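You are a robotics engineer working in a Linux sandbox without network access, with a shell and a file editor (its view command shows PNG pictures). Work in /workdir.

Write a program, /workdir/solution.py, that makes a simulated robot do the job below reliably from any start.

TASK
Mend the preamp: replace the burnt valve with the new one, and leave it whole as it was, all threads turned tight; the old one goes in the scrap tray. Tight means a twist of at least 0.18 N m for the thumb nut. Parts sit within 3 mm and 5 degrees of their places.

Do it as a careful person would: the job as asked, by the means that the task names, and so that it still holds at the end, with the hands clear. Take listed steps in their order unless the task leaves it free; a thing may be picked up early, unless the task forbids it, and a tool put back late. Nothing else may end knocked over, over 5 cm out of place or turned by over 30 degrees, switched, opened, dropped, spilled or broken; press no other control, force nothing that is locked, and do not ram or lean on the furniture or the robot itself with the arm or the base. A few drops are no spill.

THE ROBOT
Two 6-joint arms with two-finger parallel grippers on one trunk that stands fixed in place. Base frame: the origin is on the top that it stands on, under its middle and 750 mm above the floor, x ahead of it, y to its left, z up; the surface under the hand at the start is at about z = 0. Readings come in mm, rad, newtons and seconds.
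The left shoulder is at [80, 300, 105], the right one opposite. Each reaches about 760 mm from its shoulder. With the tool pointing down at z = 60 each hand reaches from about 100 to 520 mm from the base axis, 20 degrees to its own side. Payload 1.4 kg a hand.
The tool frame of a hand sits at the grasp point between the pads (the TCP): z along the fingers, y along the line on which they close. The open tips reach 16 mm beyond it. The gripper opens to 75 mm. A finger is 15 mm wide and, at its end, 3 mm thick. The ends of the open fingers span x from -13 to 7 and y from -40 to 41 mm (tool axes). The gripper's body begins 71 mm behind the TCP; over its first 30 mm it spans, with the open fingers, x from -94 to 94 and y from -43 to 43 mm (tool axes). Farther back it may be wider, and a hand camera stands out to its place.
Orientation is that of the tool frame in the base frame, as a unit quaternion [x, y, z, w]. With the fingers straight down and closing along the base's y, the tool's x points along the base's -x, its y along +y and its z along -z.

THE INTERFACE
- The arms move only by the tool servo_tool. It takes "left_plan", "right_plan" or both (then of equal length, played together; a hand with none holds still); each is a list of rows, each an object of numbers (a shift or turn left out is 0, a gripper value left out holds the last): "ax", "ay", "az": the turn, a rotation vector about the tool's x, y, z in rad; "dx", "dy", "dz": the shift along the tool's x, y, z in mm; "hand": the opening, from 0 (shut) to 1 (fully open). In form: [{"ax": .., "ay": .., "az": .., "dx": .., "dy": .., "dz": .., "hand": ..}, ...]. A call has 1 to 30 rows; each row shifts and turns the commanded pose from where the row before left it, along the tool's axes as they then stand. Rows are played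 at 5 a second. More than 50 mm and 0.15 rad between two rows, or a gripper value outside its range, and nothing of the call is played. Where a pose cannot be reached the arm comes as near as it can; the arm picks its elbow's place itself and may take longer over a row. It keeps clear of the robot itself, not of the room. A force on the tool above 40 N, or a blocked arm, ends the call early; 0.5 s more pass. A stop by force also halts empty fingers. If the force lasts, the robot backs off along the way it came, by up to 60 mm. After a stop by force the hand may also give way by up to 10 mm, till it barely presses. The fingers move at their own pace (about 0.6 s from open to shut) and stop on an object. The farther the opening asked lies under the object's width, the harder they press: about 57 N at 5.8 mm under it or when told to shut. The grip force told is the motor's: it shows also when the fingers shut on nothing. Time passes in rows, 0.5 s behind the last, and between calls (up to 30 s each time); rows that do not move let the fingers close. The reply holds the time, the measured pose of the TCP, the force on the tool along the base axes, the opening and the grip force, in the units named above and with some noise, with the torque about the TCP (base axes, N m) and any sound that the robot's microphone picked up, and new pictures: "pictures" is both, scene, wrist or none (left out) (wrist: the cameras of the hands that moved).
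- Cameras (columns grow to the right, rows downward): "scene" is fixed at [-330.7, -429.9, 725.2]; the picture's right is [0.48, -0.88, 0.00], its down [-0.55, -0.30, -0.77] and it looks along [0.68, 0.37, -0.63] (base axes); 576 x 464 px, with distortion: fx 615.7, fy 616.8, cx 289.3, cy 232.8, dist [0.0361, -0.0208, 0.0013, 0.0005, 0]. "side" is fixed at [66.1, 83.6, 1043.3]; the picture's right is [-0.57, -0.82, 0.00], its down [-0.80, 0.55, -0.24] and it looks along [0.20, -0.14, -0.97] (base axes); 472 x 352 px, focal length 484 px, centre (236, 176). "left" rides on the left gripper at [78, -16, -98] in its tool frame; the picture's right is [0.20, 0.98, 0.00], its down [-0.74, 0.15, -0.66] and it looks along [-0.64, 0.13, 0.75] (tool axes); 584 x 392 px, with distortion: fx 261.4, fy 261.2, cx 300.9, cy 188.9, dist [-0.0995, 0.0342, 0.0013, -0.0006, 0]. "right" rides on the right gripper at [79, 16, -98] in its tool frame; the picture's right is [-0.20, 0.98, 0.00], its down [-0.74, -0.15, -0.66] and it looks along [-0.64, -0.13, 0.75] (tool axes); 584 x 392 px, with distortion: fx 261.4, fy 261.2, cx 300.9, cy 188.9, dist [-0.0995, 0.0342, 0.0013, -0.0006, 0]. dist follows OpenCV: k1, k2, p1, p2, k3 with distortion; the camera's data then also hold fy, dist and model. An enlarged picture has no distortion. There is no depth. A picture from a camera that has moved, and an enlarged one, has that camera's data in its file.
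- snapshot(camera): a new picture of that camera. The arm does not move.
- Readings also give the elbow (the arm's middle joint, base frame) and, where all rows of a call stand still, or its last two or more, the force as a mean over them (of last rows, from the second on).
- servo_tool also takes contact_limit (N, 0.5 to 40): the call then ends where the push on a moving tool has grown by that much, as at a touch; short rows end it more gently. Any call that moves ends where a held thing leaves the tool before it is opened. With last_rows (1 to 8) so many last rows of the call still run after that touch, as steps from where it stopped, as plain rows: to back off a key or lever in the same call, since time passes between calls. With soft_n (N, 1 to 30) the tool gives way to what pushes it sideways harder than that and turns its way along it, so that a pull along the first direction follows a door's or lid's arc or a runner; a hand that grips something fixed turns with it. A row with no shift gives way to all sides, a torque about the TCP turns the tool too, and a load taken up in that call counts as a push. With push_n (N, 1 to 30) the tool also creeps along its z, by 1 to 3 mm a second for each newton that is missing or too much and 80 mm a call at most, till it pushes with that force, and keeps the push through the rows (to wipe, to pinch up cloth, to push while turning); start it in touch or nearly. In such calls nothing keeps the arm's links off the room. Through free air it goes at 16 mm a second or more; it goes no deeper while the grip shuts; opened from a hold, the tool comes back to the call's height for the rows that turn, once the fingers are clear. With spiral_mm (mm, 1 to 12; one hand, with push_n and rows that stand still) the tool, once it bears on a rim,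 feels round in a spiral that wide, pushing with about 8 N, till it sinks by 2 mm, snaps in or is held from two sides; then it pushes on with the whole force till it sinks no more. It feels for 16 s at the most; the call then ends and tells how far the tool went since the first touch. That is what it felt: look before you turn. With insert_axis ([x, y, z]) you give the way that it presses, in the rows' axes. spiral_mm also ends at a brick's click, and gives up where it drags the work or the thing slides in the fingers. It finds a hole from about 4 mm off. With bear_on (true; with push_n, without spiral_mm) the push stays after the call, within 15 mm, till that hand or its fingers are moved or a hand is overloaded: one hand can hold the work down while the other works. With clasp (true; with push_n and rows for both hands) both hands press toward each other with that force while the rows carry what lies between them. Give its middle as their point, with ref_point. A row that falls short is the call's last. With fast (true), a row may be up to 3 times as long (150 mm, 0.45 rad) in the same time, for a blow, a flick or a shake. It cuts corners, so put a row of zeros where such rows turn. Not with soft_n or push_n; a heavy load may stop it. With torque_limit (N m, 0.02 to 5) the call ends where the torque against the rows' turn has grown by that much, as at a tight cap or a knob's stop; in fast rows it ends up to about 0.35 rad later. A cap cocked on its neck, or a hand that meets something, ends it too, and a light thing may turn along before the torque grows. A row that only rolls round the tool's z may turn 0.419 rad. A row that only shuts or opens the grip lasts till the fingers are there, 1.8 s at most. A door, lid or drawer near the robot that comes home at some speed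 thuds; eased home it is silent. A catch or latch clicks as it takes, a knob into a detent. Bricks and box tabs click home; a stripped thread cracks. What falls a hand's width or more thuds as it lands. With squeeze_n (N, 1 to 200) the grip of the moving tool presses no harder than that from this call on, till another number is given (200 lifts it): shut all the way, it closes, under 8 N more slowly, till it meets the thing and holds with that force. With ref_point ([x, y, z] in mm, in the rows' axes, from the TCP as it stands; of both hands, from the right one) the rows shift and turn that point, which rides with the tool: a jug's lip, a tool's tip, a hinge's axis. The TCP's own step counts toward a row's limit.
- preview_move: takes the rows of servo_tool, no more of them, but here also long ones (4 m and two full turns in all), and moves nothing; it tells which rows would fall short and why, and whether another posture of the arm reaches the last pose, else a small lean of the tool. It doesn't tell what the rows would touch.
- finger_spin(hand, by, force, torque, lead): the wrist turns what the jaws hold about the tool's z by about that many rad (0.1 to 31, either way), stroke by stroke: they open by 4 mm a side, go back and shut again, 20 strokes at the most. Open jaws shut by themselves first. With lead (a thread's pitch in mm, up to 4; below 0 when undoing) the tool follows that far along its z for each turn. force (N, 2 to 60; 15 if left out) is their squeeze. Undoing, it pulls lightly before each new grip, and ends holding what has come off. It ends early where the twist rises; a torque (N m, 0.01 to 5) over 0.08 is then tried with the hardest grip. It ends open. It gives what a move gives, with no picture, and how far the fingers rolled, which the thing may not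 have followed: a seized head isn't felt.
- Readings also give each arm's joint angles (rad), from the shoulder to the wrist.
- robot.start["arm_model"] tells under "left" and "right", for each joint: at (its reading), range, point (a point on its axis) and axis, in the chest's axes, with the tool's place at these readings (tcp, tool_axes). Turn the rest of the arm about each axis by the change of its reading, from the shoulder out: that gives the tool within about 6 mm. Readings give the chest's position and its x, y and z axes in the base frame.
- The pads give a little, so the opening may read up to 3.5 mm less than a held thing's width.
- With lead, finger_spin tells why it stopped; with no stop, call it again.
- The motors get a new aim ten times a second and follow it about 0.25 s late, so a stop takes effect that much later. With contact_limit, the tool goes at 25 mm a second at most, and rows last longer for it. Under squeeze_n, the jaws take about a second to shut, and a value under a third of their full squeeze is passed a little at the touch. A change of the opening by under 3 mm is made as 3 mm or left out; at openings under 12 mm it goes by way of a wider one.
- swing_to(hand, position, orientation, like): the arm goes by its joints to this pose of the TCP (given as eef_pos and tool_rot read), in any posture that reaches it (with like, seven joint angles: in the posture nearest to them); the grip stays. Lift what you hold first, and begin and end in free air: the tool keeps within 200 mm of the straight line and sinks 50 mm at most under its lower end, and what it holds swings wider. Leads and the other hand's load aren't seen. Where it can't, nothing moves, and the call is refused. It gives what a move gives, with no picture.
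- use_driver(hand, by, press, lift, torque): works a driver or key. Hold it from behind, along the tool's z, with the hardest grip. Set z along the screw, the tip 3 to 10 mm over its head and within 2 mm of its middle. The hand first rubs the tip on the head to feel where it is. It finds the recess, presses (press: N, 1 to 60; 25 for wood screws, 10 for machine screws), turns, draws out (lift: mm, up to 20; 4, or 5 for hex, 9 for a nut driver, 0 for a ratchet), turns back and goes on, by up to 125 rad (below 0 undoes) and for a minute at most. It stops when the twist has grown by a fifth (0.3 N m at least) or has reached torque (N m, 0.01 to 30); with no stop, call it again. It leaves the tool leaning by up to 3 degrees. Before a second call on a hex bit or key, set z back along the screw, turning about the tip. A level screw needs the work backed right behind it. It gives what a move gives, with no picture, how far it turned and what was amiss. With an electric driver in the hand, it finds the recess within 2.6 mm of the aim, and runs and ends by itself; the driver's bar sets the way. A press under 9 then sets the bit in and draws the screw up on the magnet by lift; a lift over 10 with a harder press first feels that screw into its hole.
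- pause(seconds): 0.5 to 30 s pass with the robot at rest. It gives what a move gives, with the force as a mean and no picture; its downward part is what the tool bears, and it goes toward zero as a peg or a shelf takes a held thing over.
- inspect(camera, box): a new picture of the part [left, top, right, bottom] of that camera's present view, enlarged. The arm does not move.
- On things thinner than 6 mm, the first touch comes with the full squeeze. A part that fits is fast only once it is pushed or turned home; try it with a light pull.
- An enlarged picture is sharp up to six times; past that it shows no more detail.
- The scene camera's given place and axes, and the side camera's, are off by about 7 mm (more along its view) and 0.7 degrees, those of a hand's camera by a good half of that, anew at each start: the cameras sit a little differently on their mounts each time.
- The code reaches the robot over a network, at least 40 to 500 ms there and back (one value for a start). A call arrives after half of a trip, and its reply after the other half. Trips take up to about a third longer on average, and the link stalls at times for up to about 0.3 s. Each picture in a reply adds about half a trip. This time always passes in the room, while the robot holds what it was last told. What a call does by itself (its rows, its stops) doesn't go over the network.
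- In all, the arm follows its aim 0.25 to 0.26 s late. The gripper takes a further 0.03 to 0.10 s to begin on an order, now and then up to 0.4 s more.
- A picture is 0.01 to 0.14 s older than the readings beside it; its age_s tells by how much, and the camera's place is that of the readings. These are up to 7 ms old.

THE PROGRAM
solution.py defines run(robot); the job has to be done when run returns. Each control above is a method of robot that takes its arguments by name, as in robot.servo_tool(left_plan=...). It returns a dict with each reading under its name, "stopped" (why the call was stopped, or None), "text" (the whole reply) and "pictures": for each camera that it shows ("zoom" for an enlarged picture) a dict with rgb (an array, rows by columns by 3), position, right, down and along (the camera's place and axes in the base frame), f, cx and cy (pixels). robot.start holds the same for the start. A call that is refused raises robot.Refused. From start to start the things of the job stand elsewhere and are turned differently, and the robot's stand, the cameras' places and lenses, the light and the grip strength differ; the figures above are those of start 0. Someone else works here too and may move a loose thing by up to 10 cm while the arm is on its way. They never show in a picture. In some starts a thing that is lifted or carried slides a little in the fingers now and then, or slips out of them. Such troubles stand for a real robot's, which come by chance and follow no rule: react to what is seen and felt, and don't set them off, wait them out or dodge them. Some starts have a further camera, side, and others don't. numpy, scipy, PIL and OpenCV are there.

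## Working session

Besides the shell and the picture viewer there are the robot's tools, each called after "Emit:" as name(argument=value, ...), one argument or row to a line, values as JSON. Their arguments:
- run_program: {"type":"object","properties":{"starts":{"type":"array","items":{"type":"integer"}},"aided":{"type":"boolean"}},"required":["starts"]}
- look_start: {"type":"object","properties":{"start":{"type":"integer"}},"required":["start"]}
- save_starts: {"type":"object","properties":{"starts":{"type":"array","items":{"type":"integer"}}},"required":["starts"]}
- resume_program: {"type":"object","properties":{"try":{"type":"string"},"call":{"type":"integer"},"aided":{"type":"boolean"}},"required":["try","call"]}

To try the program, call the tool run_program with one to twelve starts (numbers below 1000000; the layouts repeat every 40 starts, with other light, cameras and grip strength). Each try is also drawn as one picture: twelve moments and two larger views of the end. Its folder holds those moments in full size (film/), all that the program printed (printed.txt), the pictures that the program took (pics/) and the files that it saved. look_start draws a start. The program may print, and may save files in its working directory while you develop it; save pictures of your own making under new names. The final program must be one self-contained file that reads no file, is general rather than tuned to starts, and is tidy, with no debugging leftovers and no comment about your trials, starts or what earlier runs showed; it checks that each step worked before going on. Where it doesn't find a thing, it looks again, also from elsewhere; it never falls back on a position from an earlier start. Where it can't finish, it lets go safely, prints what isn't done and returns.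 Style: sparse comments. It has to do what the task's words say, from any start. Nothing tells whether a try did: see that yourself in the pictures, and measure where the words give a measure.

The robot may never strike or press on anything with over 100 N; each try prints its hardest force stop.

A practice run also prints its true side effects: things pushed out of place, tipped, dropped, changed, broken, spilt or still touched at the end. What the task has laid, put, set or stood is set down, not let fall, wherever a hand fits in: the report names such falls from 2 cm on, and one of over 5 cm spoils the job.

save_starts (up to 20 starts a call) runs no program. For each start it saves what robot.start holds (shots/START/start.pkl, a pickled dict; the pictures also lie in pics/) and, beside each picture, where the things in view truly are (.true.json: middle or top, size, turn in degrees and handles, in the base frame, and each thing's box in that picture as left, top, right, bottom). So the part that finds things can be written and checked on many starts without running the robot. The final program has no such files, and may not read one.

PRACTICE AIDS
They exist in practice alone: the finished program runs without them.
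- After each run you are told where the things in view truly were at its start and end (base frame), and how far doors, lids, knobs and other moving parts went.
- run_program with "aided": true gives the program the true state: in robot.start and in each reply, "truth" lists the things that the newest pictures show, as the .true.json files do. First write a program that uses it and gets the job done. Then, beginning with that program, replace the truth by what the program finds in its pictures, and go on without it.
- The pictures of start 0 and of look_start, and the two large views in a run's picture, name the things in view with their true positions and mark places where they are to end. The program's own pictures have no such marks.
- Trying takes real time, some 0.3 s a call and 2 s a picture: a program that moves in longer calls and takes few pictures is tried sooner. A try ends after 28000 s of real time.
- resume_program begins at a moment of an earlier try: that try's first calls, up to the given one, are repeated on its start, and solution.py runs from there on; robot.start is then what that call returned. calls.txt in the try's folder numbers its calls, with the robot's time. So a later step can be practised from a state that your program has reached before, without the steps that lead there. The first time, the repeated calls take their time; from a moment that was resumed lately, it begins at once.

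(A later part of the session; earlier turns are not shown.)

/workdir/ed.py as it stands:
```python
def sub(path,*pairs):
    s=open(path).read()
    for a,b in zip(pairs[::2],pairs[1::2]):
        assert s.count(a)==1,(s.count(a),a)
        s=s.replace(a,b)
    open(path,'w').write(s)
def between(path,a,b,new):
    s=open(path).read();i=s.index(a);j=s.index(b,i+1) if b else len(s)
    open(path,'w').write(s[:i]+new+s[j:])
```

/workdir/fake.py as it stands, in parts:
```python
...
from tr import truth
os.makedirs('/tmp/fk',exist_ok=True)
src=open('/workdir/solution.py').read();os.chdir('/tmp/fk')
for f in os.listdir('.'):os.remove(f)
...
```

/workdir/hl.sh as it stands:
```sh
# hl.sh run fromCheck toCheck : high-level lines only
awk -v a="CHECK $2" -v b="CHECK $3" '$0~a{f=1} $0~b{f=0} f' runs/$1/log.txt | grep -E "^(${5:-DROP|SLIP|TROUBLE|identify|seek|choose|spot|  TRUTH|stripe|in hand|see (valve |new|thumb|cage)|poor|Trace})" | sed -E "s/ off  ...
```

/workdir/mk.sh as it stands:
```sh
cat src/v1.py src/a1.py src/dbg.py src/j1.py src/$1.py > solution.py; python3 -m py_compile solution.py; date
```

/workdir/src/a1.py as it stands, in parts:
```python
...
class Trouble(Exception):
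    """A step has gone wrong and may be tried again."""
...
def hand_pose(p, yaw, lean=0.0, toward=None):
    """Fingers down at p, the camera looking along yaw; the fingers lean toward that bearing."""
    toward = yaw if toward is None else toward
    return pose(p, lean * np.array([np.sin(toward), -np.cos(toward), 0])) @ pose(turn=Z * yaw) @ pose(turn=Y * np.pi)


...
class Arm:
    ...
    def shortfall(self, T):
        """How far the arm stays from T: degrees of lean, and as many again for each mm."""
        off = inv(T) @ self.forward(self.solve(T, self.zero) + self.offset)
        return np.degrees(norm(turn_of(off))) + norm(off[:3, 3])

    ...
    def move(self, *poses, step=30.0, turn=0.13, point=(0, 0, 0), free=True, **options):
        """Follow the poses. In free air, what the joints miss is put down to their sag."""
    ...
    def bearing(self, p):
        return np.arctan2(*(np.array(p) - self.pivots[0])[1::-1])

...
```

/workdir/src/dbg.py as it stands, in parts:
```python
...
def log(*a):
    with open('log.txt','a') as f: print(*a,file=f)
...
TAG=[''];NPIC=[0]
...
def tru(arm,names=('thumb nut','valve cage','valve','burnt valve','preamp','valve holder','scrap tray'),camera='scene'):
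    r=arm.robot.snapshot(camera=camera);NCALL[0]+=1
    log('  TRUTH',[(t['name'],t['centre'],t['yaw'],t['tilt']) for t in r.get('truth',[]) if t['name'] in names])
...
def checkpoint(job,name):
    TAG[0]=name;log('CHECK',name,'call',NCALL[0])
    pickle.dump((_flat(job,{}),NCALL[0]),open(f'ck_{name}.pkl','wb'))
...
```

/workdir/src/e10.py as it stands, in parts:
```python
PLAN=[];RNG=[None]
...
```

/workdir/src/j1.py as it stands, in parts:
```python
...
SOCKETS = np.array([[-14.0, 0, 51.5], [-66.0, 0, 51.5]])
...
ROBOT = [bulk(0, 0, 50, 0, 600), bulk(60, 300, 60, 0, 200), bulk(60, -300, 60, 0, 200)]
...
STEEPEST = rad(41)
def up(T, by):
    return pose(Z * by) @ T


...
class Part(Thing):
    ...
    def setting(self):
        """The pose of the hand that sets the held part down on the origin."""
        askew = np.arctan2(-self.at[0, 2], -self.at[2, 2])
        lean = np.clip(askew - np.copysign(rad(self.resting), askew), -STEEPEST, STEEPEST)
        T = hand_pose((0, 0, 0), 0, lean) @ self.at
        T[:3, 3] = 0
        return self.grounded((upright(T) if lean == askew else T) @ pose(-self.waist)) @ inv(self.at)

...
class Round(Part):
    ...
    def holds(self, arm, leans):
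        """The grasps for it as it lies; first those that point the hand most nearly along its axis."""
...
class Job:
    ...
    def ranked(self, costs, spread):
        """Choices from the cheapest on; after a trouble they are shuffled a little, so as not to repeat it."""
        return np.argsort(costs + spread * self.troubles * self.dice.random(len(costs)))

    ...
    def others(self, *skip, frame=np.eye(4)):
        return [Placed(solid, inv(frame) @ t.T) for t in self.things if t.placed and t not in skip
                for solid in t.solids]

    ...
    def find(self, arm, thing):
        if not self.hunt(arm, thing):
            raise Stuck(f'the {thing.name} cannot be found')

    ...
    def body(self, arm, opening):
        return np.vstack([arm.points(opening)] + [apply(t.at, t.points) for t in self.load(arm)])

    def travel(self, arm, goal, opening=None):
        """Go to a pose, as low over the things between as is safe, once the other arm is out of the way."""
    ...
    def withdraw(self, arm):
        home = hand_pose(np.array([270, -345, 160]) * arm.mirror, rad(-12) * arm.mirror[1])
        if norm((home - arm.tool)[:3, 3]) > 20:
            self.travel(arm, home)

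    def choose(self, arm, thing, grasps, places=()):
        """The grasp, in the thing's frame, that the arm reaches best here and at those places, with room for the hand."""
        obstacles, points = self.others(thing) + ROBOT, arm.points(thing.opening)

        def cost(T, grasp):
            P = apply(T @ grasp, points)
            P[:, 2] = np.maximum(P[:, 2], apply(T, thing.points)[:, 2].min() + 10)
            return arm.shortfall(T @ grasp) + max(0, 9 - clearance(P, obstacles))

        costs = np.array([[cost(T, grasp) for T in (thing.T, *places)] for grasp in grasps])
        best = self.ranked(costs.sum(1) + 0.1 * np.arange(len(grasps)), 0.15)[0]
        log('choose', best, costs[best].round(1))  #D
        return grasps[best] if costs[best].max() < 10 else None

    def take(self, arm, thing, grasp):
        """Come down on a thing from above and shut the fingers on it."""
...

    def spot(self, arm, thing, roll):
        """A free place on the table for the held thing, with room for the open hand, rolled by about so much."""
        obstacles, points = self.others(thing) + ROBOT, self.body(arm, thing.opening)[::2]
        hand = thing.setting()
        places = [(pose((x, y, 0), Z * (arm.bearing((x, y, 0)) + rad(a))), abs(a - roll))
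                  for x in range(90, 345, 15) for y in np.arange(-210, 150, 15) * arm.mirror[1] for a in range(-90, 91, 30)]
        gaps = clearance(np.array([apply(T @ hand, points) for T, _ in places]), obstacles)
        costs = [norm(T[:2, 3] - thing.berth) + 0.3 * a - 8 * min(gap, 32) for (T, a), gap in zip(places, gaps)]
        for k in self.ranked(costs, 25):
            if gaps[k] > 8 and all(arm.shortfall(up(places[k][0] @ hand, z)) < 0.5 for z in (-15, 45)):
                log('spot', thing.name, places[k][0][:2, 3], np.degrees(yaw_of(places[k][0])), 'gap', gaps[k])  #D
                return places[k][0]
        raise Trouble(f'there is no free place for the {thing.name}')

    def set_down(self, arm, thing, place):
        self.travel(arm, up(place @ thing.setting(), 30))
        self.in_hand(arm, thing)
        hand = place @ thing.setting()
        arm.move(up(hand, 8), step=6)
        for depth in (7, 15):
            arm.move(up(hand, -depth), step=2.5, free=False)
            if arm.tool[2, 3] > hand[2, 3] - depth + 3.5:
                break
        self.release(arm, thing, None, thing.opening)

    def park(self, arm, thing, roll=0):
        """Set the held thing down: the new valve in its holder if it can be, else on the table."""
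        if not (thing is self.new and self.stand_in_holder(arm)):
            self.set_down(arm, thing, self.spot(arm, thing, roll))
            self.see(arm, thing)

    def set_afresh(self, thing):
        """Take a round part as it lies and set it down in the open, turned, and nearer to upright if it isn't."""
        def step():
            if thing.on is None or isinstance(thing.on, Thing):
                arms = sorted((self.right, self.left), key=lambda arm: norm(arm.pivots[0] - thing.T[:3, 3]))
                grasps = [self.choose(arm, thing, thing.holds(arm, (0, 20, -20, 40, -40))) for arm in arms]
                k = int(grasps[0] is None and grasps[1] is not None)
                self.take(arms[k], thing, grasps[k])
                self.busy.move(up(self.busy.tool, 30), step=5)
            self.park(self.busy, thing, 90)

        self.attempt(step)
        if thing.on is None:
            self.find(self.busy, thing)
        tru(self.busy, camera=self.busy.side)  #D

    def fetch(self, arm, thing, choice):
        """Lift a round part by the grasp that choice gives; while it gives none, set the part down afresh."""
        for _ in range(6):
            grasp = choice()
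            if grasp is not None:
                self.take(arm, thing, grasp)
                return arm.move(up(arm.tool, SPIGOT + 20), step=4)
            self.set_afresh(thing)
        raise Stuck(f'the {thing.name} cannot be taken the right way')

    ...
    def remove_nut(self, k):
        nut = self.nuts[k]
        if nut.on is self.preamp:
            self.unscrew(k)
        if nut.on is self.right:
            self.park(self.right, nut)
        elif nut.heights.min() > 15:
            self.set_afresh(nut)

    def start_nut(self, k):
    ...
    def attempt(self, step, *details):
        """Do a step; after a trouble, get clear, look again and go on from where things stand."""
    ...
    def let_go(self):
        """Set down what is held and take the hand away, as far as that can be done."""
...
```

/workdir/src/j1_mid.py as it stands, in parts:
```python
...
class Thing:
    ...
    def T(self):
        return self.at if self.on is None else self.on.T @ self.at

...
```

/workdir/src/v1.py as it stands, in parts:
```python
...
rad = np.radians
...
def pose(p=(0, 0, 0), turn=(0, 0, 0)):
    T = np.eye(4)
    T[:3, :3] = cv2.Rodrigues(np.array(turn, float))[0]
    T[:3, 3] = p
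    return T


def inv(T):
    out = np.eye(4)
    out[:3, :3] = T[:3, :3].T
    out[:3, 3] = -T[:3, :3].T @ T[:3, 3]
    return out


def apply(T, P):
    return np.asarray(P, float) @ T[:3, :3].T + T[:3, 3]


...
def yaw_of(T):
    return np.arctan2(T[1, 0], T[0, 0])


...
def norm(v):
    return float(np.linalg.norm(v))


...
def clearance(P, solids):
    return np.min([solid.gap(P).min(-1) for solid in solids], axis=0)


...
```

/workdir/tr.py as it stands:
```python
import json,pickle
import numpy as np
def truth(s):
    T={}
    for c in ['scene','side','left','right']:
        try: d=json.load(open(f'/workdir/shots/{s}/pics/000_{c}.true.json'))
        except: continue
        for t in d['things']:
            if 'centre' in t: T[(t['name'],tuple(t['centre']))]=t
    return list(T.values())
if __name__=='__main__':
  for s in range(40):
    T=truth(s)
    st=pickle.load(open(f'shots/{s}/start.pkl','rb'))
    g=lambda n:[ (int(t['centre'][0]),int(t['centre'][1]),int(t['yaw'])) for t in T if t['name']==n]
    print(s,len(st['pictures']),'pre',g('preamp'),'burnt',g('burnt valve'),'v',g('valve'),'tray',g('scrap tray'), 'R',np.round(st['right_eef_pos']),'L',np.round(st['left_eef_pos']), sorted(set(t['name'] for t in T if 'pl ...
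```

```bash
cd /workdir && cat > edit5.py <<'EOF'
from ed import *
J='src/j1.py'
between(J,'    def spot(','    def set_down(','''    def spot(self, arm, thing):
        """A free place on the table for the held thing. If it won't stand, the hand can come at it aslant there."""
        hands = [thing.setting()]
        axis = (hands[0] @ thing.at)[:3, 2]
        if axis[2] < 0.9:
            hands.append(hand_pose(hands[0][:3, 3], 0, -np.sign(axis[0]) * STEEPEST))
        points = np.vstack([apply(hand, self.body(arm, thing.opening)[::2]) for hand in hands])
        grid = [(x, y, a) for x in range(90, 345, 15) for y in np.arange(-210, 150, 15) * arm.mirror[1]
                for a in range(-90, 91, 30)]
        places = [pose((x, y, 0), Z * (arm.bearing((x, y, 0)) + rad(a))) for x, y, a in grid]
        gaps = clearance(np.array([apply(T, points) for T in places]), self.others(thing) + ROBOT)
        costs = [norm(np.subtract(p, thing.berth)) + 0.3 * abs(a) - 8 * min(gap, 32) for (*p, a), gap in zip(grid, gaps)]
        for k in self.ranked(costs, 25):
            if gaps[k] > 8 and all(arm.shortfall(up(places[k] @ hand, z)) < 0.5 for hand in hands for z in (-15, 45)):
                log('spot', thing.name, places[k][:2, 3], np.degrees(yaw_of(places[k])), 'gap', gaps[k])  #D
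                return places[k]
        raise Trouble(f'there is no free place for the {thing.name}')

''')
sub(J,'def park(self, arm, thing, roll=0):','def park(self, arm, thing):','self.spot(arm, thing, roll))','self.spot(arm, thing))','self.park(self.busy, thing, 90)','self.park(self.busy, thing)',
'''        best = self.ranked(costs.sum(1) + 0.1 * np.arange(len(grasps)), 0.15)[0]
''','''        best = self.ranked(costs.sum(1) + [0.1 * k + 4 * grasp[2, 2] for k, grasp in enumerate(grasps)], 0.15)[0]
''')
sub('fake.py',"os.makedirs('/tmp/fk',exist_ok=True)","FK='/tmp/fk%d'%(os.getpid()%7);os.makedirs(FK,exist_ok=True)","os.chdir('/tmp/fk')","os.chdir(FK)")
EOF
python3 edit5.py; sh mk.sh e7; (timeout 560 python3 t_rec.py nut 0 50 > /tmp/a.txt 2>&1 & sleep 3; timeout 560 python3 t_rec.py new 0 30 > /tmp/b.txt 2>&1; wait); cut -c1-220 /tmp/a.txt; cut -c1-220 /tmp/b.txt
```

```text
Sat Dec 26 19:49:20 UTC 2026
20 [  81. -228.   12.] in pre [ 125. -174.   12.] tilt 37 dir -4 [] STUCK the hand cannot get at the thumb nut {'the hand cannot get at the thumb nut'}
22 [ 120. -232.    5.] in pre [  47. -157.    5.] tilt 180 dir -124 [] STUCK the hand cannot get at the thumb nut {'the hand cannot get at the thumb nut'}
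25 [  60. -191.   13.] in pre [  64. -207.   13.] tilt 90 dir 133 [] STUCK the hand cannot get at the thumb nut {'the hand cannot get at the thumb nut'}
31 [ 151. -254.   13.] in pre [  78. -131.   13.] tilt 90 dir -56 [] STUCK the hand cannot get at the thumb nut {'the hand cannot get at the thumb nut'}
38 [135. -29.  12.] in pre [-115.  -89.   12.] tilt 37 dir -131 [] STUCK the hand cannot get at the thumb nut {'the hand cannot get at the thumb nut'}
45 [ 96. -35.  13.] in pre [-128. -124.   13.] tilt 90 dir 16 [] STUCK the hand cannot get at the thumb nut {'the hand cannot get at the thumb nut'}
[(('STUCK', 0), 6), (('ok', 0), 11), (('ok', 1), 8), (('ok', 2), 14), (('ok', 3), 11)]
2 [193. -77.  15.] in pre [ -56. -113.   15.] tilt 94 dir 33 [] STUCK there is no free place for the new valve {'there is no free place for the new valve'}
9 [ 138. -217.   15.] in pre [  70. -162.   15.] tilt 94 dir -60 [] STUCK there is no free place for the new valve {'there is no free place for the new valve'}
10 [159. 215.  15.] in pre [-416.   24.   15.] tilt 94 dir 82 ['l94', 'r94', 'l94', 'lH'] ok set()
14 [392. -77.  15.] in pre [-49. 111.  15.] tilt 94 dir 167 [] STUCK there is no free place for the new valve {'there is no free place for the new valve'}
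15 [125. 207.  15.] in pre [-303. -240.   15.] tilt 94 dir 84 [] STUCK the hand cannot get at the new valve {'the hand cannot get at the new valve'}
17 [ 357. -143.   15.] in pre [-64. 104.  15.] tilt 94 dir 133 [] STUCK there is no free place for the new valve {'there is no free place for the new valve'}
27 [315. -69.  51.] in pre [-76.  55.  51.] tilt 94 dir 117 [] STUCK there is no free place for the new valve {'there is no free place for the new valve'}
[(('STUCK', 0), 6), (('ok', 1), 8), (('ok', 2), 13), (('ok', 3), 2), (('ok', 4), 1)]
```

```bash
cd /workdir && cat > edit6.py <<'EOF'
from ed import *
J='src/j1.py'
between(J,'    def spot(','    def set_down(','''    def spot(self, arm, thing):
        """A free place on the table for the held thing; if it won't stand, best one where a hand can come aslant."""
        hand = thing.setting()
        axis = (hand @ thing.at)[:3, 2]
        aslant = hand_pose(hand[:3, 3], 0, -np.sign(axis[0]) * STEEPEST)
        grid = [(x, y, a) for x in range(90, 345, 15) for y in np.arange(-210, 150, 15) * arm.mirror[1]
                for a in range(-90, 91, 30)]
        places = [pose((x, y, 0), Z * (arm.bearing((x, y, 0)) + rad(a))) for x, y, a in grid]
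        for hands in ([hand, aslant], [hand])[int(axis[2] > 0.9):]:
            points = np.vstack([apply(T, self.body(arm, thing.opening)[::2]) for T in hands])
            gaps = clearance(np.array([apply(T, points) for T in places]), self.others(thing) + ROBOT)
            costs = [norm(np.subtract(p, thing.berth)) + 0.3 * abs(a) - 8 * min(gap, 32) for (*p, a), gap in zip(grid, gaps)]
            for k in self.ranked(costs, 25):
                if gaps[k] > 8 and all(arm.shortfall(up(places[k] @ T, z)) < 0.5 for T in hands for z in (-15, 45)):
                    log('spot', thing.name, places[k][:2, 3], np.degrees(yaw_of(places[k])), 'gap', gaps[k])  #D
                    return places[k]
        raise Trouble(f'there is no free place for the {thing.name}')

''')
between(J,'    def set_afresh(','    def fetch(','''    def set_afresh(self, arm, thing):
        """Take a round part as it lies and set it down in the open, nearer to upright if it isn't."""
        helper = self.left if arm is self.right else self.right

        def step():
            if not isinstance(thing.on, Arm):
                taker, grasp = arm, self.choose(arm, thing, thing.holds(arm, (0, 20, -20, 40, -40)))
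                if grasp is None:
                    taker, grasp = helper, self.choose(helper, thing, thing.holds(helper, [0]))
                self.take(taker, thing, grasp)
                taker.move(up(taker.tool, 30), step=5)
            self.park(thing.on, thing)

        self.attempt(step)
        if thing.on is None:
            self.find(self.busy, thing)
        tru(self.busy, camera=self.busy.side)  #D

''')
sub(J,'            self.set_afresh(thing)\n','            self.set_afresh(arm, thing)\n','            self.set_afresh(nut)\n','            self.set_afresh(self.right, nut)\n')
EOF
python3 edit6.py; sh mk.sh e7; (timeout 560 python3 t_rec.py old 0 40 > /tmp/a.txt 2>&1 & sleep 3; timeout 560 python3 t_rec.py new 0 40 > /tmp/b.txt 2>&1; wait); cut -c1-220 /tmp/a.txt; cut -c1-220 /tmp/b.txt
```

```text
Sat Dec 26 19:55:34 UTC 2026
2 [ 193. -331.   15.] in pre [197. -87.  15.] tilt 94 dir 33 [] STUCK the hand cannot get at the valve {'the hand cannot get at the valve'}
3 [ 144. -355.   15.] in pre [201. -60.  15.] tilt 94 dir -150 [] STUCK the hand cannot get at the valve {'the hand cannot get at the valve'}
6 [ 159. -274.   15.] in pre [ 127. -146.   15.] tilt 94 dir 115 [] STUCK the hand cannot get at the valve {'the hand cannot get at the valve'}
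12 [ 139. -366.   15.] in pre [245. -76.  15.] tilt 94 dir 28 [] STUCK the hand cannot get at the valve {'the hand cannot get at the valve'}
16 [ 175. -266.   15.] in pre [ 141. -112.   15.] tilt 94 dir -138 [] STUCK the hand cannot get at the valve {'the hand cannot get at the valve'}
20 [ 196. -329.   15.] in pre [197. -40.  15.] tilt 94 dir 26 [] STUCK the hand cannot get at the valve {'the hand cannot get at the valve'}
26 [ 177. -347.   15.] in pre [215. -94.  15.] tilt 94 dir -54 [] STUCK the hand cannot get at the valve {'the hand cannot get at the valve'}
29 [ 134. -247.   15.] in pre [ 106. -111.   15.] tilt 94 dir 96 [] STUCK the hand cannot get at the valve {'the hand cannot get at the valve'}
35 [ 165. -286.   15.] in pre [132. -96.  15.] tilt 94 dir -52 [] STUCK the hand cannot get at the valve {'the hand cannot get at the valve'}
37 [ 227. -439.   15.] in pre [288. -36.  15.] tilt 94 dir 94 [] STUCK the hand cannot get at the valve {'the hand cannot get at the valve'}
39 [184. -74.  15.] in pre [-87. -98.  15.] tilt 94 dir -84 [] STUCK the hand cannot get at the valve {'the hand cannot get at the valve'}
[(('STUCK', 0), 11), (('ok', 1), 26), (('ok', 2), 3)]
15 [125. 207.  15.] in pre [-303. -240.   15.] tilt 94 dir 84 [] STUCK the hand cannot get at the new valve {'the hand cannot get at the new valve'}
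17 [ 357. -143.   15.] in pre [-64. 104.  15.] tilt 94 dir 133 [] STUCK the hand cannot get at the new valve {'the hand cannot get at the new valve'}
30 [186. -14.  15.] in pre [-100. -127.   15.] tilt 94 dir -146 [] STUCK the hand cannot get at the new valve {'the hand cannot get at the new valve'}
32 [133. 224.  15.] in pre [-361. -196.   15.] tilt 94 dir -120 [] STUCK the hand cannot get at the new valve {'the hand cannot get at the new valve'}
[(('STUCK', 0), 4), (('ok', 1), 11), (('ok', 2), 23), (('ok', 3), 2)]
```

```bash
cd /workdir && python3 - <<'EOF'
from ed import *
between('src/e10.py',"    PLAN[:]=['a','b','c']",None,'''    PLAN[:]=['a','c','v'];job.burnt=0
    checkpoint(job,'start');job.attempt(job.survey)
    def part(name,*step):
        checkpoint(job,name)
        try: job.attempt(*step);print(name,'ok')
        except Stuck as e: print(name,'STUCK',e);job.let_go()
    def valve():
        new=job.new
        if new.on is not job.left: job.fetch(job.left,new,job.keyed_grasp)
        if TAG[0] in PLAN: job.travel(job.left,job.preamp.T@pose(SOCKETS[1]+(-60,0,100))@inv(new.at))
        else: job.park(job.left,new)
    part('a',job.remove_nut,k);part('c',job.refit_nut,k);part('v',valve)
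    checkpoint(job,'end');job.withdraw(job.busy)
''')
EOF
sh mk.sh e10
```

```text
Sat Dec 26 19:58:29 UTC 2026
```

Emit:
run_program(
  starts=[112,116,117,118,119,120,121,123],
  aided=true,
)

```text
start 112: the program ran to its end; ended at 822 s after 439 calls; force stops 0; side effects: none; picture: runs/022_start112/film.png
truly, at the start (base frame, mm): preamp middle [303.0, -150.0, 64.0], turned -94.0 degrees; valve cage middle [306.0, -110.0, 75.0], turned -94.0 degrees; valve middle [308.0, -84.0, 73.0], turned -94.0 degrees; valve middle [273.0, 217.0, 42.0], turned -91.0 degrees; thumb nut middle [311.0, -49.0, 121.0], turned -94.0 degrees; thumb nut middle [302.0, -171.0, 121.0], turned -94.0 degrees; burnt valve middle [304.0, -136.0, 73.0], turned -94.0 degrees; scrap tray inside top [304.0, -375.0, 4.0], turned -90.0 degrees; green plug middle [452.0, 309.0, 7.0], turned -90.0 degrees; red lead middle [334.0, 329.0, 4.0]; green plug middle [452.0, 349.0, 7.0], turned -90.0 degrees; blue lead middle [334.0, 389.0, 4.0]; scrap tray middle [304.0, -375.0, 15.0], turned -90.0 degrees; valve holder middle [273.0, 217.0, 10.0], turned -91.0 degrees; red plug middle [242.0, 309.0, 7.0], turned -90.0 degrees; red plug middle [242.0, 349.0, 7.0], turned -90.0 degrees
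truly, at the end (base frame, mm): preamp middle [303.0, -150.0, 64.0], turned -94.0 degrees; valve cage middle [306.0, -110.0, 75.0], turned -94.0 degrees; valve middle [308.0, -84.0, 73.0], turned -94.0 degrees; valve middle [283.0, 215.0, 47.0], turned 150.0 degrees; thumb nut middle [311.0, -49.0, 121.0], turned -26.0 degrees; thumb nut middle [302.0, -171.0, 121.0], turned -94.0 degrees; burnt valve middle [304.0, -136.0, 73.0], turned -94.0 degrees; scrap tray inside top [304.0, -375.0, 4.0], turned -90.0 degrees; scrap tray middle [304.0, -375.0, 15.0], turned -90.0 degrees; white plug middle [242.0, -461.0, 7.0], turned -90.0 degrees; red plug middle [240.0, 322.0, 7.0], turned -96.0 degrees; red plug middle [243.0, 356.0, 7.0], turned -92.0 degrees; blue plug middle [242.0, 371.0, 7.0], turned -89.0 degrees; blue plug middle [243.0, 411.0, 7.0], turned -89.0 degrees; white plug middle [242.0, -501.0, 7.0], turned -90.0 degrees; yellow plug middle [242.0, 429.0, 7.0], turned -90.0 degrees
DROP a thumb nut [228. -76. 149.]
a ok
DROP c thumb nut [218. -73.  50.]
c ok
DROP v new valve [259. 249. 158.]
v STUCK there is no place to look from

start 116: the program ran to its end; ended at 483 s after 237 calls; force stops 0; side effects: valve new is still touched; picture: runs/022_start116/film.png
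truly, at the start (base frame, mm): preamp middle [245.0, -157.0, 64.0], turned -86.0 degrees; valve cage middle [242.0, -117.0, 75.0], turned -86.0 degrees; valve middle [282.0, 219.0, 42.0], turned -85.0 degrees; thumb nut middle [238.0, -56.0, 121.0], turned -86.0 degrees; thumb nut middle [247.0, -178.0, 121.0], turned -86.0 degrees; scrap tray inside top [300.0, -368.0, 4.0], turned -90.0 degrees; green plug middle [452.0, 309.0, 7.0], turned -90.0 degrees; red lead middle [334.0, 329.0, 4.0]; green plug middle [452.0, 349.0, 7.0], turned -90.0 degrees; blue lead middle [334.0, 389.0, 4.0]; scrap tray middle [300.0, -368.0, 15.0], turned -90.0 degrees; valve holder middle [282.0, 219.0, 10.0], turned -85.0 degrees; red plug middle [242.0, 309.0, 7.0], turned -90.0 degrees; green lead middle [545.0, 329.0, 4.0]; red plug middle [242.0, 349.0, 7.0], turned -90.0 degrees; blue plug middle [242.0, 369.0, 7.0], turned -90.0 degrees
truly, at the end (base frame, mm): preamp middle [245.0, -157.0, 64.0], turned -86.0 degrees; valve cage middle [242.0, -117.0, 75.0], turned -86.0 degrees; valve middle [254.0, 345.0, 94.0], turned 75.0 degrees; thumb nut middle [238.0, -56.0, 121.0], turned -86.0 degrees; thumb nut middle [247.0, -178.0, 121.0], turned -66.0 degrees; scrap tray inside top [300.0, -368.0, 4.0], turned -90.0 degrees; red plug middle [242.0, 349.0, 7.0], turned -91.0 degrees; blue plug middle [242.0, 369.0, 7.0], turned -90.0 degrees; red plug middle [239.0, 315.0, 7.0], turned -96.0 degrees; blue plug middle [243.0, 406.0, 7.0], turned -89.0 degrees; red lead middle [332.0, 325.0, 4.0]; yellow plug middle [242.0, 429.0, 7.0], turned -90.0 degrees; blue lead middle [335.0, 388.0, 4.0]; scrap tray middle [300.0, -368.0, 15.0], turned -90.0 degrees; valve holder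 middle [282.0, 219.0, 10.0], turned -85.0 degrees; yellow plug middle [242.0, 469.0, 7.0], turned -90.0 degrees
DROP a thumb nut [ 105. -121.   89.]
a ok
DROP c thumb nut [ 120. -128.  119.]
c ok
DROP v new valve [287. 252. 145.]
v STUCK the left hand is held up by something
EXC Trouble('the left hand is held up by something')

start 117: the program ran to its end; ended at 638 s after 331 calls; force stops 0; side effects: none; picture: runs/022_start117/film.png
truly, at the start (base frame, mm): preamp middle [233.0, -149.0, 64.0], turned -84.0 degrees; valve cage middle [229.0, -110.0, 75.0], turned -84.0 degrees; valve middle [278.0, 232.0, 42.0], turned -67.0 degrees; thumb nut middle [222.0, -49.0, 121.0], turned -84.0 degrees; thumb nut middle [236.0, -170.0, 121.0], turned -84.0 degrees; scrap tray inside top [312.0, -371.0, 4.0], turned -86.0 degrees; green plug middle [452.0, 309.0, 7.0], turned -90.0 degrees; red lead middle [334.0, 329.0, 4.0]; green plug middle [452.0, 349.0, 7.0], turned -90.0 degrees; blue lead middle [334.0, 389.0, 4.0]; scrap tray middle [312.0, -371.0, 15.0], turned -86.0 degrees; valve holder middle [278.0, 232.0, 10.0], turned -67.0 degrees; red plug middle [242.0, 309.0, 7.0], turned -90.0 degrees; green lead middle [545.0, 329.0, 4.0]; red plug middle [242.0, 349.0, 7.0], turned -90.0 degrees; blue plug middle [242.0, 369.0, 7.0], turned -90.0 degrees
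truly, at the end (base frame, mm): preamp middle [233.0, -149.0, 64.0], turned -84.0 degrees; valve cage middle [229.0, -110.0, 75.0], turned -84.0 degrees; valve middle [149.0, 293.0, 15.0], turned 49.0 degrees; thumb nut middle [222.0, -49.0, 121.0], turned -143.0 degrees; thumb nut middle [236.0, -170.0, 121.0], turned -84.0 degrees; scrap tray inside top [312.0, -371.0, 4.0], turned -86.0 degrees; red plug middle [242.0, 351.0, 7.0], turned -92.0 degrees; blue plug middle [242.0, 369.0, 7.0], turned -90.0 degrees; red plug middle [242.0, 310.0, 7.0], turned -90.0 degrees; scrap tray middle [312.0, -371.0, 15.0], turned -86.0 degrees; blue plug middle [242.0, 409.0, 7.0], turned -90.0 degrees; red lead middle [334.0, 329.0, 4.0]; yellow plug middle [242.0, 429.0, 7.0], turned -90.0 degrees; blue lead middle [334.0, 389.0, 4.0]; valve holder middle [279.0, 232.0, 10.0], turned -67.0 degrees; yellow plug middle [242.0, 469.0, 7.0], turned -90.0 degrees
DROP a thumb nut [ 114. -116.  150.]
a ok
DROP c thumb nut [201. -63. 137.]
c ok
DROP v new valve [275. 252.  95.]
v STUCK the hand cannot get at the new valve

start 118: the program ran to its end; ended at 748 s after 344 calls; force stops 0; side effects: none; picture: runs/022_start118/film.png
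truly, at the start (base frame, mm): preamp middle [228.0, -141.0, 64.0], turned -88.0 degrees; valve cage middle [227.0, -101.0, 75.0], turned -88.0 degrees; valve middle [226.0, -75.0, 73.0], turned -88.0 degrees; valve middle [278.0, 194.0, 42.0], turned -124.0 degrees; thumb nut middle [225.0, -40.0, 121.0], turned -88.0 degrees; thumb nut middle [229.0, -162.0, 121.0], turned -88.0 degrees; burnt valve middle [228.0, -127.0, 73.0], turned -88.0 degrees; scrap tray inside top [276.0, -368.0, 4.0], turned -86.0 degrees; green plug middle [452.0, 309.0, 7.0], turned -90.0 degrees; red lead middle [334.0, 329.0, 4.0]; green plug middle [452.0, 349.0, 7.0], turned -90.0 degrees; blue lead middle [334.0, 389.0, 4.0]; scrap tray middle [276.0, -368.0, 15.0], turned -86.0 degrees; red plug middle [242.0, 309.0, 7.0], turned -90.0 degrees; valve holder middle [278.0, 194.0, 10.0], turned -124.0 degrees; green lead middle [545.0, 329.0, 4.0]
truly, at the end (base frame, mm): preamp middle [228.0, -141.0, 64.0], turned -88.0 degrees; valve cage middle [227.0, -101.0, 75.0], turned -88.0 degrees; valve middle [226.0, -75.0, 73.0], turned -88.0 degrees; valve middle [208.0, 124.0, 15.0], turned 35.0 degrees; thumb nut middle [225.0, -40.0, 121.0], turned -88.0 degrees; thumb nut middle [229.0, -162.0, 121.0], turned 133.0 degrees; burnt valve middle [228.0, -127.0, 73.0], turned -88.0 degrees; scrap tray inside top [276.0, -368.0, 4.0], turned -86.0 degrees; valve holder middle [278.0, 190.0, 10.0], turned -124.0 degrees; scrap tray middle [276.0, -368.0, 15.0], turned -86.0 degrees; red plug middle [242.0, 309.0, 7.0], turned -90.0 degrees; red plug middle [242.0, 349.0, 7.0], turned -90.0 degrees; red lead middle [334.0, 329.0, 4.0]; white plug middle [242.0, -461.0, 7.0],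 turned -90.0 degrees; blue plug middle [242.0, 369.0, 7.0], turned -90.0 degrees; white lead middle [335.0, -481.0, 4.0]
DROP a thumb nut [ 105. -120.  150.]
a ok
DROP c thumb nut [ 129. -129.  125.]
c ok
DROP v new valve [275. 185.  75.]
v STUCK the valve holder cannot be found

start 119: the program ran to its end; ended at 523 s after 280 calls; force stops 0; side effects: valve new is still touched; picture: runs/022_start119/film.png
truly, at the start (base frame, mm): preamp middle [282.0, -161.0, 64.0], turned -90.0 degrees; valve cage middle [282.0, -121.0, 75.0], turned -90.0 degrees; valve middle [282.0, -95.0, 73.0], turned -90.0 degrees; valve middle [315.0, 189.0, 42.0], turned -106.0 degrees; thumb nut middle [281.0, -60.0, 121.0], turned -90.0 degrees; thumb nut middle [282.0, -182.0, 121.0], turned -90.0 degrees; burnt valve middle [282.0, -147.0, 73.0], turned -90.0 degrees; scrap tray inside top [300.0, -368.0, 4.0], turned -90.0 degrees; green plug middle [452.0, 309.0, 7.0], turned -90.0 degrees; red lead middle [334.0, 329.0, 4.0]; green plug middle [452.0, 349.0, 7.0], turned -90.0 degrees; blue lead middle [334.0, 389.0, 4.0]; scrap tray middle [300.0, -368.0, 15.0], turned -90.0 degrees; valve holder middle [315.0, 189.0, 10.0], turned -106.0 degrees; red plug middle [242.0, 309.0, 7.0], turned -90.0 degrees; green lead middle [545.0, 329.0, 4.0]
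truly, at the end (base frame, mm): preamp middle [282.0, -161.0, 64.0], turned -90.0 degrees; valve cage middle [282.0, -121.0, 75.0], turned -90.0 degrees; valve middle [282.0, -95.0, 73.0], turned -90.0 degrees; valve middle [274.0, 346.0, 150.0], turned 95.0 degrees; thumb nut middle [281.0, -60.0, 121.0], turned -90.0 degrees; thumb nut middle [282.0, -182.0, 121.0], turned 43.0 degrees; burnt valve middle [282.0, -147.0, 73.0], turned -90.0 degrees; scrap tray inside top [300.0, -368.0, 4.0], turned -90.0 degrees; red plug middle [242.0, 349.0, 7.0], turned -90.0 degrees; blue plug middle [242.0, 369.0, 7.0], turned -90.0 degrees; red plug middle [242.0, 309.0, 7.0], turned -90.0 degrees; scrap tray middle [300.0, -368.0, 15.0], turned -90.0 degrees; blue plug middle [242.0, 409.0, 7.0], turned -90.0 degrees; red lead middle [334.0, 329.0, 4.0]; yellow plug middle [242.0, 429.0, 7.0], turned -90.0 degrees; blue lead middle [334.0, 389.0, 4.0]
DROP a thumb nut [ 133. -104.   51.]
a ok
DROP c thumb nut [ 279. -179.  140.]
c ok
DROP v new valve [321. 208. 119.]
v STUCK the valve holder is not where it was

start 120: the program ran to its end; ended at 1064 s after 556 calls; force stops 0; side effects: none; picture: runs/022_start120/film.png
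truly, at the start (base frame, mm): preamp middle [273.0, -148.0, 64.0], turned -84.0 degrees; valve cage middle [269.0, -108.0, 75.0], turned -84.0 degrees; valve middle [266.0, -82.0, 73.0], turned -84.0 degrees; valve middle [275.0, 204.0, 42.0], turned -86.0 degrees; thumb nut middle [263.0, -47.0, 121.0], turned -84.0 degrees; thumb nut middle [275.0, -169.0, 121.0], turned -84.0 degrees; burnt valve middle [271.0, -134.0, 73.0], turned -84.0 degrees; scrap tray inside top [307.0, -376.0, 4.0], turned -88.0 degrees; green plug middle [452.0, 309.0, 7.0], turned -90.0 degrees; red lead middle [334.0, 329.0, 4.0]; green plug middle [452.0, 349.0, 7.0], turned -90.0 degrees; blue lead middle [334.0, 389.0, 4.0]; scrap tray middle [307.0, -376.0, 15.0], turned -88.0 degrees; red plug middle [242.0, 309.0, 7.0], turned -90.0 degrees; valve holder middle [275.0, 204.0, 10.0], turned -86.0 degrees; green lead middle [545.0, 329.0, 4.0]
truly, at the end (base frame, mm): preamp middle [273.0, -148.0, 64.0], turned -84.0 degrees; valve cage middle [269.0, -108.0, 75.0], turned -84.0 degrees; valve middle [266.0, -82.0, 73.0], turned -84.0 degrees; valve middle [267.0, 216.0, 42.0], turned 11.0 degrees; thumb nut middle [262.0, -47.0, 121.0], turned 159.0 degrees; thumb nut middle [275.0, -169.0, 121.0], turned -84.0 degrees; burnt valve middle [271.0, -134.0, 73.0], turned -84.0 degrees; scrap tray inside top [307.0, -376.0, 4.0], turned -88.0 degrees; red plug middle [242.0, 309.0, 7.0], turned -90.0 degrees; red plug middle [242.0, 349.0, 7.0], turned -90.0 degrees; blue plug middle [242.0, 369.0, 7.0], turned -90.0 degrees; scrap tray middle [307.0, -376.0, 15.0], turned -88.0 degrees; blue plug middle [242.0, 409.0, 7.0], turned -90.0 degrees; red lead middle [334.0,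 329.0, 4.0]; valve holder middle [267.0, 215.0, 10.0], turned -80.0 degrees; yellow plug middle [242.0, 429.0, 7.0], turned -90.0 degrees
DROP a thumb nut [173. -82. 138.]
a ok
DROP c thumb nut [ 136. -106.   31.]
c ok
DROP v new valve [252. 191.  94.]
v STUCK the new valve cannot be taken the right way

start 121: the program ran to its end; ended at 714 s after 373 calls; force stops 0; side effects: valve new is still touched; picture: runs/022_start121/film.png
truly, at the start (base frame, mm): preamp middle [256.0, -152.0, 64.0], turned -94.0 degrees; valve cage middle [259.0, -112.0, 75.0], turned -94.0 degrees; valve middle [285.0, 221.0, 42.0], turned -101.0 degrees; thumb nut middle [263.0, -51.0, 121.0], turned -94.0 degrees; thumb nut middle [255.0, -173.0, 121.0], turned -94.0 degrees; burnt valve middle [257.0, -138.0, 73.0], turned -94.0 degrees; scrap tray inside top [288.0, -372.0, 4.0], turned -88.0 degrees; green plug middle [452.0, 309.0, 7.0], turned -90.0 degrees; red lead middle [334.0, 329.0, 4.0]; green plug middle [452.0, 349.0, 7.0], turned -90.0 degrees; blue lead middle [334.0, 389.0, 4.0]; valve holder middle [285.0, 221.0, 10.0], turned -101.0 degrees; scrap tray middle [288.0, -372.0, 15.0], turned -88.0 degrees; red plug middle [242.0, 309.0, 7.0], turned -90.0 degrees; green lead middle [545.0, 329.0, 4.0]; red plug middle [242.0, 349.0, 7.0], turned -90.0 degrees
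truly, at the end (base frame, mm): preamp middle [256.0, -152.0, 64.0], turned -94.0 degrees; valve cage middle [259.0, -112.0, 75.0], turned -94.0 degrees; valve middle [286.0, 346.0, 130.0], turned -79.0 degrees; thumb nut middle [262.0, -51.0, 121.0], turned -103.0 degrees; thumb nut middle [255.0, -173.0, 121.0], turned -94.0 degrees; burnt valve middle [257.0, -138.0, 73.0], turned -94.0 degrees; scrap tray inside top [288.0, -372.0, 4.0], turned -88.0 degrees; red plug middle [242.0, 349.0, 7.0], turned -90.0 degrees; blue plug middle [242.0, 369.0, 7.0], turned -90.0 degrees; red plug middle [242.0, 313.0, 7.0], turned -93.0 degrees; red lead middle [334.0, 329.0, 4.0]; blue plug middle [242.0, 409.0, 7.0], turned -90.0 degrees; blue lead middle [334.0, 389.0, 4.0]; scrap tray middle [288.0, -372.0, 15.0], turned -88.0 degrees; yellow plug middle [242.0, 429.0, 7.0], turned -90.0 degrees; yellow lead middle [334.0, 449.0, 4.0]
DROP a thumb nut [ 102. -121.   40.]
a ok
DROP c thumb nut [ 103. -119.   96.]
c ok
DROP v new valve [286. 245. 117.]
v STUCK the valve holder is not where it was

start 123: the program ran to its end; ended at 1007 s after 526 calls; force stops 0; side effects: red patch lead was pushed out of place; picture: runs/022_start123/film.png
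truly, at the start (base frame, mm): preamp middle [272.0, -189.0, 64.0], turned -111.0 degrees; valve cage middle [286.0, -152.0, 75.0], turned -111.0 degrees; valve middle [295.0, -127.0, 73.0], turned -111.0 degrees; valve middle [308.0, 163.0, 42.0], turned -74.0 degrees; thumb nut middle [308.0, -95.0, 121.0], turned -111.0 degrees; thumb nut middle [264.0, -209.0, 121.0], turned -111.0 degrees; burnt valve middle [277.0, -176.0, 73.0], turned -111.0 degrees; scrap tray inside top [280.0, -422.0, 4.0], turned -90.0 degrees; green plug middle [452.0, 299.0, 7.0], turned -90.0 degrees; red lead middle [334.0, 279.0, 4.0]; green plug middle [452.0, 259.0, 7.0], turned -90.0 degrees; blue lead middle [334.0, 339.0, 4.0]; yellow lead middle [334.0, 399.0, 4.0]; leaflet middle [544.0, -149.0, 133.0], turned -89.0 degrees; red plug middle [242.0, 299.0, 7.0], turned -90.0 degrees; blue plug middle [242.0, 319.0, 7.0], turned -90.0 degrees
truly, at the end (base frame, mm): preamp middle [272.0, -189.0, 64.0], turned -111.0 degrees; valve cage middle [286.0, -152.0, 75.0], turned -111.0 degrees; valve middle [295.0, -127.0, 73.0], turned -111.0 degrees; valve middle [299.0, 136.0, 42.0], turned 142.0 degrees; thumb nut middle [308.0, -95.0, 121.0], turned -111.0 degrees; thumb nut middle [227.0, -176.0, 44.0], turned -90.0 degrees; burnt valve middle [277.0, -176.0, 73.0], turned -111.0 degrees; scrap tray inside top [280.0, -422.0, 4.0], turned -90.0 degrees; blue plug middle [242.0, 359.0, 7.0], turned -90.0 degrees; yellow plug middle [242.0, 379.0, 7.0], turned -90.0 degrees; blue plug middle [242.0, 319.0, 7.0], turned -90.0 degrees; blue lead middle [334.0, 339.0, 4.0]; scrap tray middle [280.0, -422.0, 15.0], turned -90.0 degrees; yellow plug middle [242.0, 419.0,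 7.0], turned -90.0 degrees; yellow lead middle [334.0, 399.0, 4.0]; red plug middle [320.0, 211.0, 7.0], turned -161.0 degrees
DROP a thumb nut [ 229. -176.  150.]
a STUCK the thumb nut is not where it was
c STUCK the thumb nut is not where it was
DROP v new valve [285. 150.  86.]
v STUCK the new valve cannot be taken the right way
```

```bash
cd /workdir && sh hl.sh 022_start123 a c 130 | head -24; for s in 116 119 121; do echo == $s; sh hl.sh 022_start$s v end 130 'DROP|TROUBLE|identify|seek|choose|spot|holder|in hand|see|poor|align|feel|  TRUTH' | sed -E "s/\('(thumb nut|burnt valve)'[^)]*\)?,? ?//g" | sed -n '/DROP/,$p' | grep -v " 0.00 0 " | head -26; done
```

```text
poor 0.70 159
in hand thumb nut 11 10 0.98 40 [ 0.08 -0.36 19.36] axis [ 0.22 -0.38]
spot thumb nut [ 135. -105.] 68.9368973207683 gap 46.69090135880407
DROP a thumb nut [ 229. -176. 150.]
TROUBLE Trouble('let go on purpose')
SLIP thumb nut [ 228.95 -175.65 149.62]
 TRUTH [('valve', [295, -127, 73], -111, 0), ('valve', [308, 163, 42], -74, 0), ('thumb nut', [308, -95, 121], -111, 0), ('thumb n
identify thumb nut 13 0.97 74 [ 230.91 -176.99 50.39] tilt 0 next 0.64/65
choose 17 [5.2]
see thumb nut right 14 0.00 0 [ 230.91 -176.99 40.39] -0.00
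TROUBLE Trouble('the thumb nut is not where it was')
 TRUTH [('valve', [295, -127, 73], -111, 0), ('valve', [308, 163, 42], -74, 0), ('thumb nut', [308, -95, 121], -111, 0), ('thumb n
identify thumb nut 16 0.96 72 [ 227.57 -176.96 50.46] tilt 0 next 0.65/66
choose 54 [0.5]
see thumb nut right 17 0.82 33 [ 227.57 -176.96 40.46] -0.00
TROUBLE Trouble('the thumb nut is not where it was')
 TRUTH [('valve', [295, -127, 73], -111, 0), ('valve', [308, 163, 42], -74, 0), ('thumb nut', [308, -95, 121], -111, 0), ('thumb n
identify thumb nut 19 1.00 76 [ 227.28 -176.74 51.59] tilt 0 next 0.72/73
choose 17 [3.4]
see thumb nut right 20 0.00 0 [ 227.28 -176.74 41.59] -0.00
TROUBLE Trouble('the thumb nut is not where it was')
 TRUTH [('valve', [295, -127, 73], -111, 0), ('valve', [308, 163, 42], -74, 0), ('thumb nut', [308, -95, 121], -111, 0), ('thumb n
identify thumb nut 22 0.95 72 [ 230.24 -177.46 50.04] tilt 0 next 0.65/66
choose 17 [5.]
== 116
DROP v new valve [287. 252. 145.]
TROUBLE Trouble('let go on purpose')
 TRUTH [('valve', [343, 319, 18], -145, 99), ]
see preamp left 45 0.93 98 [ 242.37 -165.77 -0. ] -87.06
identify new valve 46 0.56 72 [349.3 321.62 12.45] tilt 94 next 0.31/44
identify new valve 47 0.31 45 [370.4 281.9 12.79] tilt 94 next 0.31/45
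identify new valve 51 0.65 94 [346.86 325.46 12.78] tilt 94 next 0.34/44
choose 0 [0.]
see new valve left 52 0.74 43 [352.29 301.03 16.62] -63.99
see new valve left 53 0.71 41 [350.79 300.28 16.93] -63.71
in hand new valve 54 11 0.40 20 [-12.92 7.55 36.01] axis [-45.82 -1.29]
TROUBLE Trouble('the left hand is held up by something')
TROUBLE Trouble('the left hand is held up by something')
TROUBLE Trouble('the left hand is held up by something')
TROUBLE Trouble('the left hand is held up by something')
TROUBLE Trouble('the left hand is held up by something')
TROUBLE Trouble('the left hand is held up by something')
holder -0.4239878501968741 53.1300314453784
== 119
DROP v new valve [321. 208. 119.]
TROUBLE Trouble('let go on purpose')
 TRUTH [('valve', [282, -95, 73], -90, 0), ('valve', [335, 271, 15], 37, 93), 
see preamp left 47 1.00 106 [ 294.18 -163.2 0. ] -89.00
identify new valve 48 0.38 54 [366.02 248.48 16.56] tilt 94 next 0.36/49
identify new valve 49 0.65 82 [339.28 283.38 14.97] tilt 94 next 0.00/0
identify new valve 50 0.40 55 [366.09 248.42 16.87] tilt 94 next 0.00/0
identify new valve 52 0.52 66 [339.32 282.82 14.49] tilt 94 next 0.28/41
identify new valve 53 0.62 80 [338.61 282.53 15.42] tilt 94 next 0.00/0
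choose 1 [0.]
see new valve left 54 0.69 37 [356.77 257.07 17.65] -54.80
see new valve left 55 0.85 41 [356.77 257.07 17.65] -54.80
in hand new valve 56 11 0.66 25 [-3.94 -0.4 37.47] axis [45.27 -1.33]
holder -0.4655805901404452 52.22476559086335
seek valve holder left 57 1.00 70 [313.74 190.41 -0. ] -105.1708185565135
poor 1.00 16
see valve holder left 58 1.00 16 [313.74 190.41 -0. ] -105.17
TROUBLE Trouble('the valve holder is not where it was')
 TRUTH [('valve', [282, -95, 73], -90, 0), ('valve', [313, 188, 177], -73, 1), ('thumb nut
seek valve holder left 59 1.00 70 [312.3 192.95 -0. ] -105.14619535999343
holder -0.46492673137921614 52.22476559086335
seek valve holder left 60 1.00 70 [314.42 193.21 -0. ] -105.37711060255248
poor 1.00 14
see valve holder left 61 1.00 13 [314.42 193.21 -0. ] -105.38
TROUBLE Trouble('the valve holder is not where it was')
 TRUTH [('valve', [282, -95, 73], -90, 0), ('valve', [312, 191, 180], -74, 1), ('thumb nut
== 121
DROP v new valve [286. 245. 117.]
TROUBLE Trouble('let go on purpose')
 TRUTH [('valve', [242, 278, 15], -88, 93), ('bu
see preamp left 59 0.87 391 [ 252.3 -152.5 0. ] -93.79
identify new valve 60 0.55 71 [230.08 278.04 9.06] tilt 94 next 0.43/62
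identify new valve 61 0.59 76 [229.64 278.78 10.9 ] tilt 94 next 0.38/50
identify new valve 65 0.67 87 [231.61 274.78 7.26] tilt 94 next 0.34/43
choose 5 [10.5]
choose 1 [83.4]
TROUBLE Trouble('the hand cannot get at the new valve')
 TRUTH [('valve', [242, 278, 15], -88, 93), ('bu
see preamp left 66 0.94 161 [ 250.93 -149.31 -0. ] -94.18
identify new valve 67 0.64 83 [228.53 281.77 14.87] tilt 94 next 0.48/69
identify new valve 68 0.51 73 [272.31 284.14 16.62] tilt 94 next 0.00/0
identify new valve 69 0.61 79 [228.54 281.82 14.84] tilt 94 next 0.46/53
identify new valve 71 0.59 76 [228.89 282.56 12.66] tilt 94 next 0.00/0
identify new valve 72 0.57 73 [228.06 281.51 14.83] tilt 94 next 0.34/43
choose 5 [2.9]
see new valve left 73 0.75 41 [260.85 284.13 17.53] 1.34
see new valve left 74 0.65 35 [260.85 284.13 17.53] 1.34
in hand new valve 75 10 0.92 33 [-6.22 0.21 32.25] axis [57.07 -0.27]
holder 39.94530700997954 95.0860209276791
spot new valve [285. 75.] -15.000000000000002 gap 45.18601198689374
in hand new valve 76 10 0.94 33 [-6.02 0.22 30.79] axis [56.85 0.29]
see new valve left 77 0.95 52 [317.26 67.84 20.19] -13.23
see preamp left 78 0.94 118 [ 251.51 -152.32 0. ] -94.53
```

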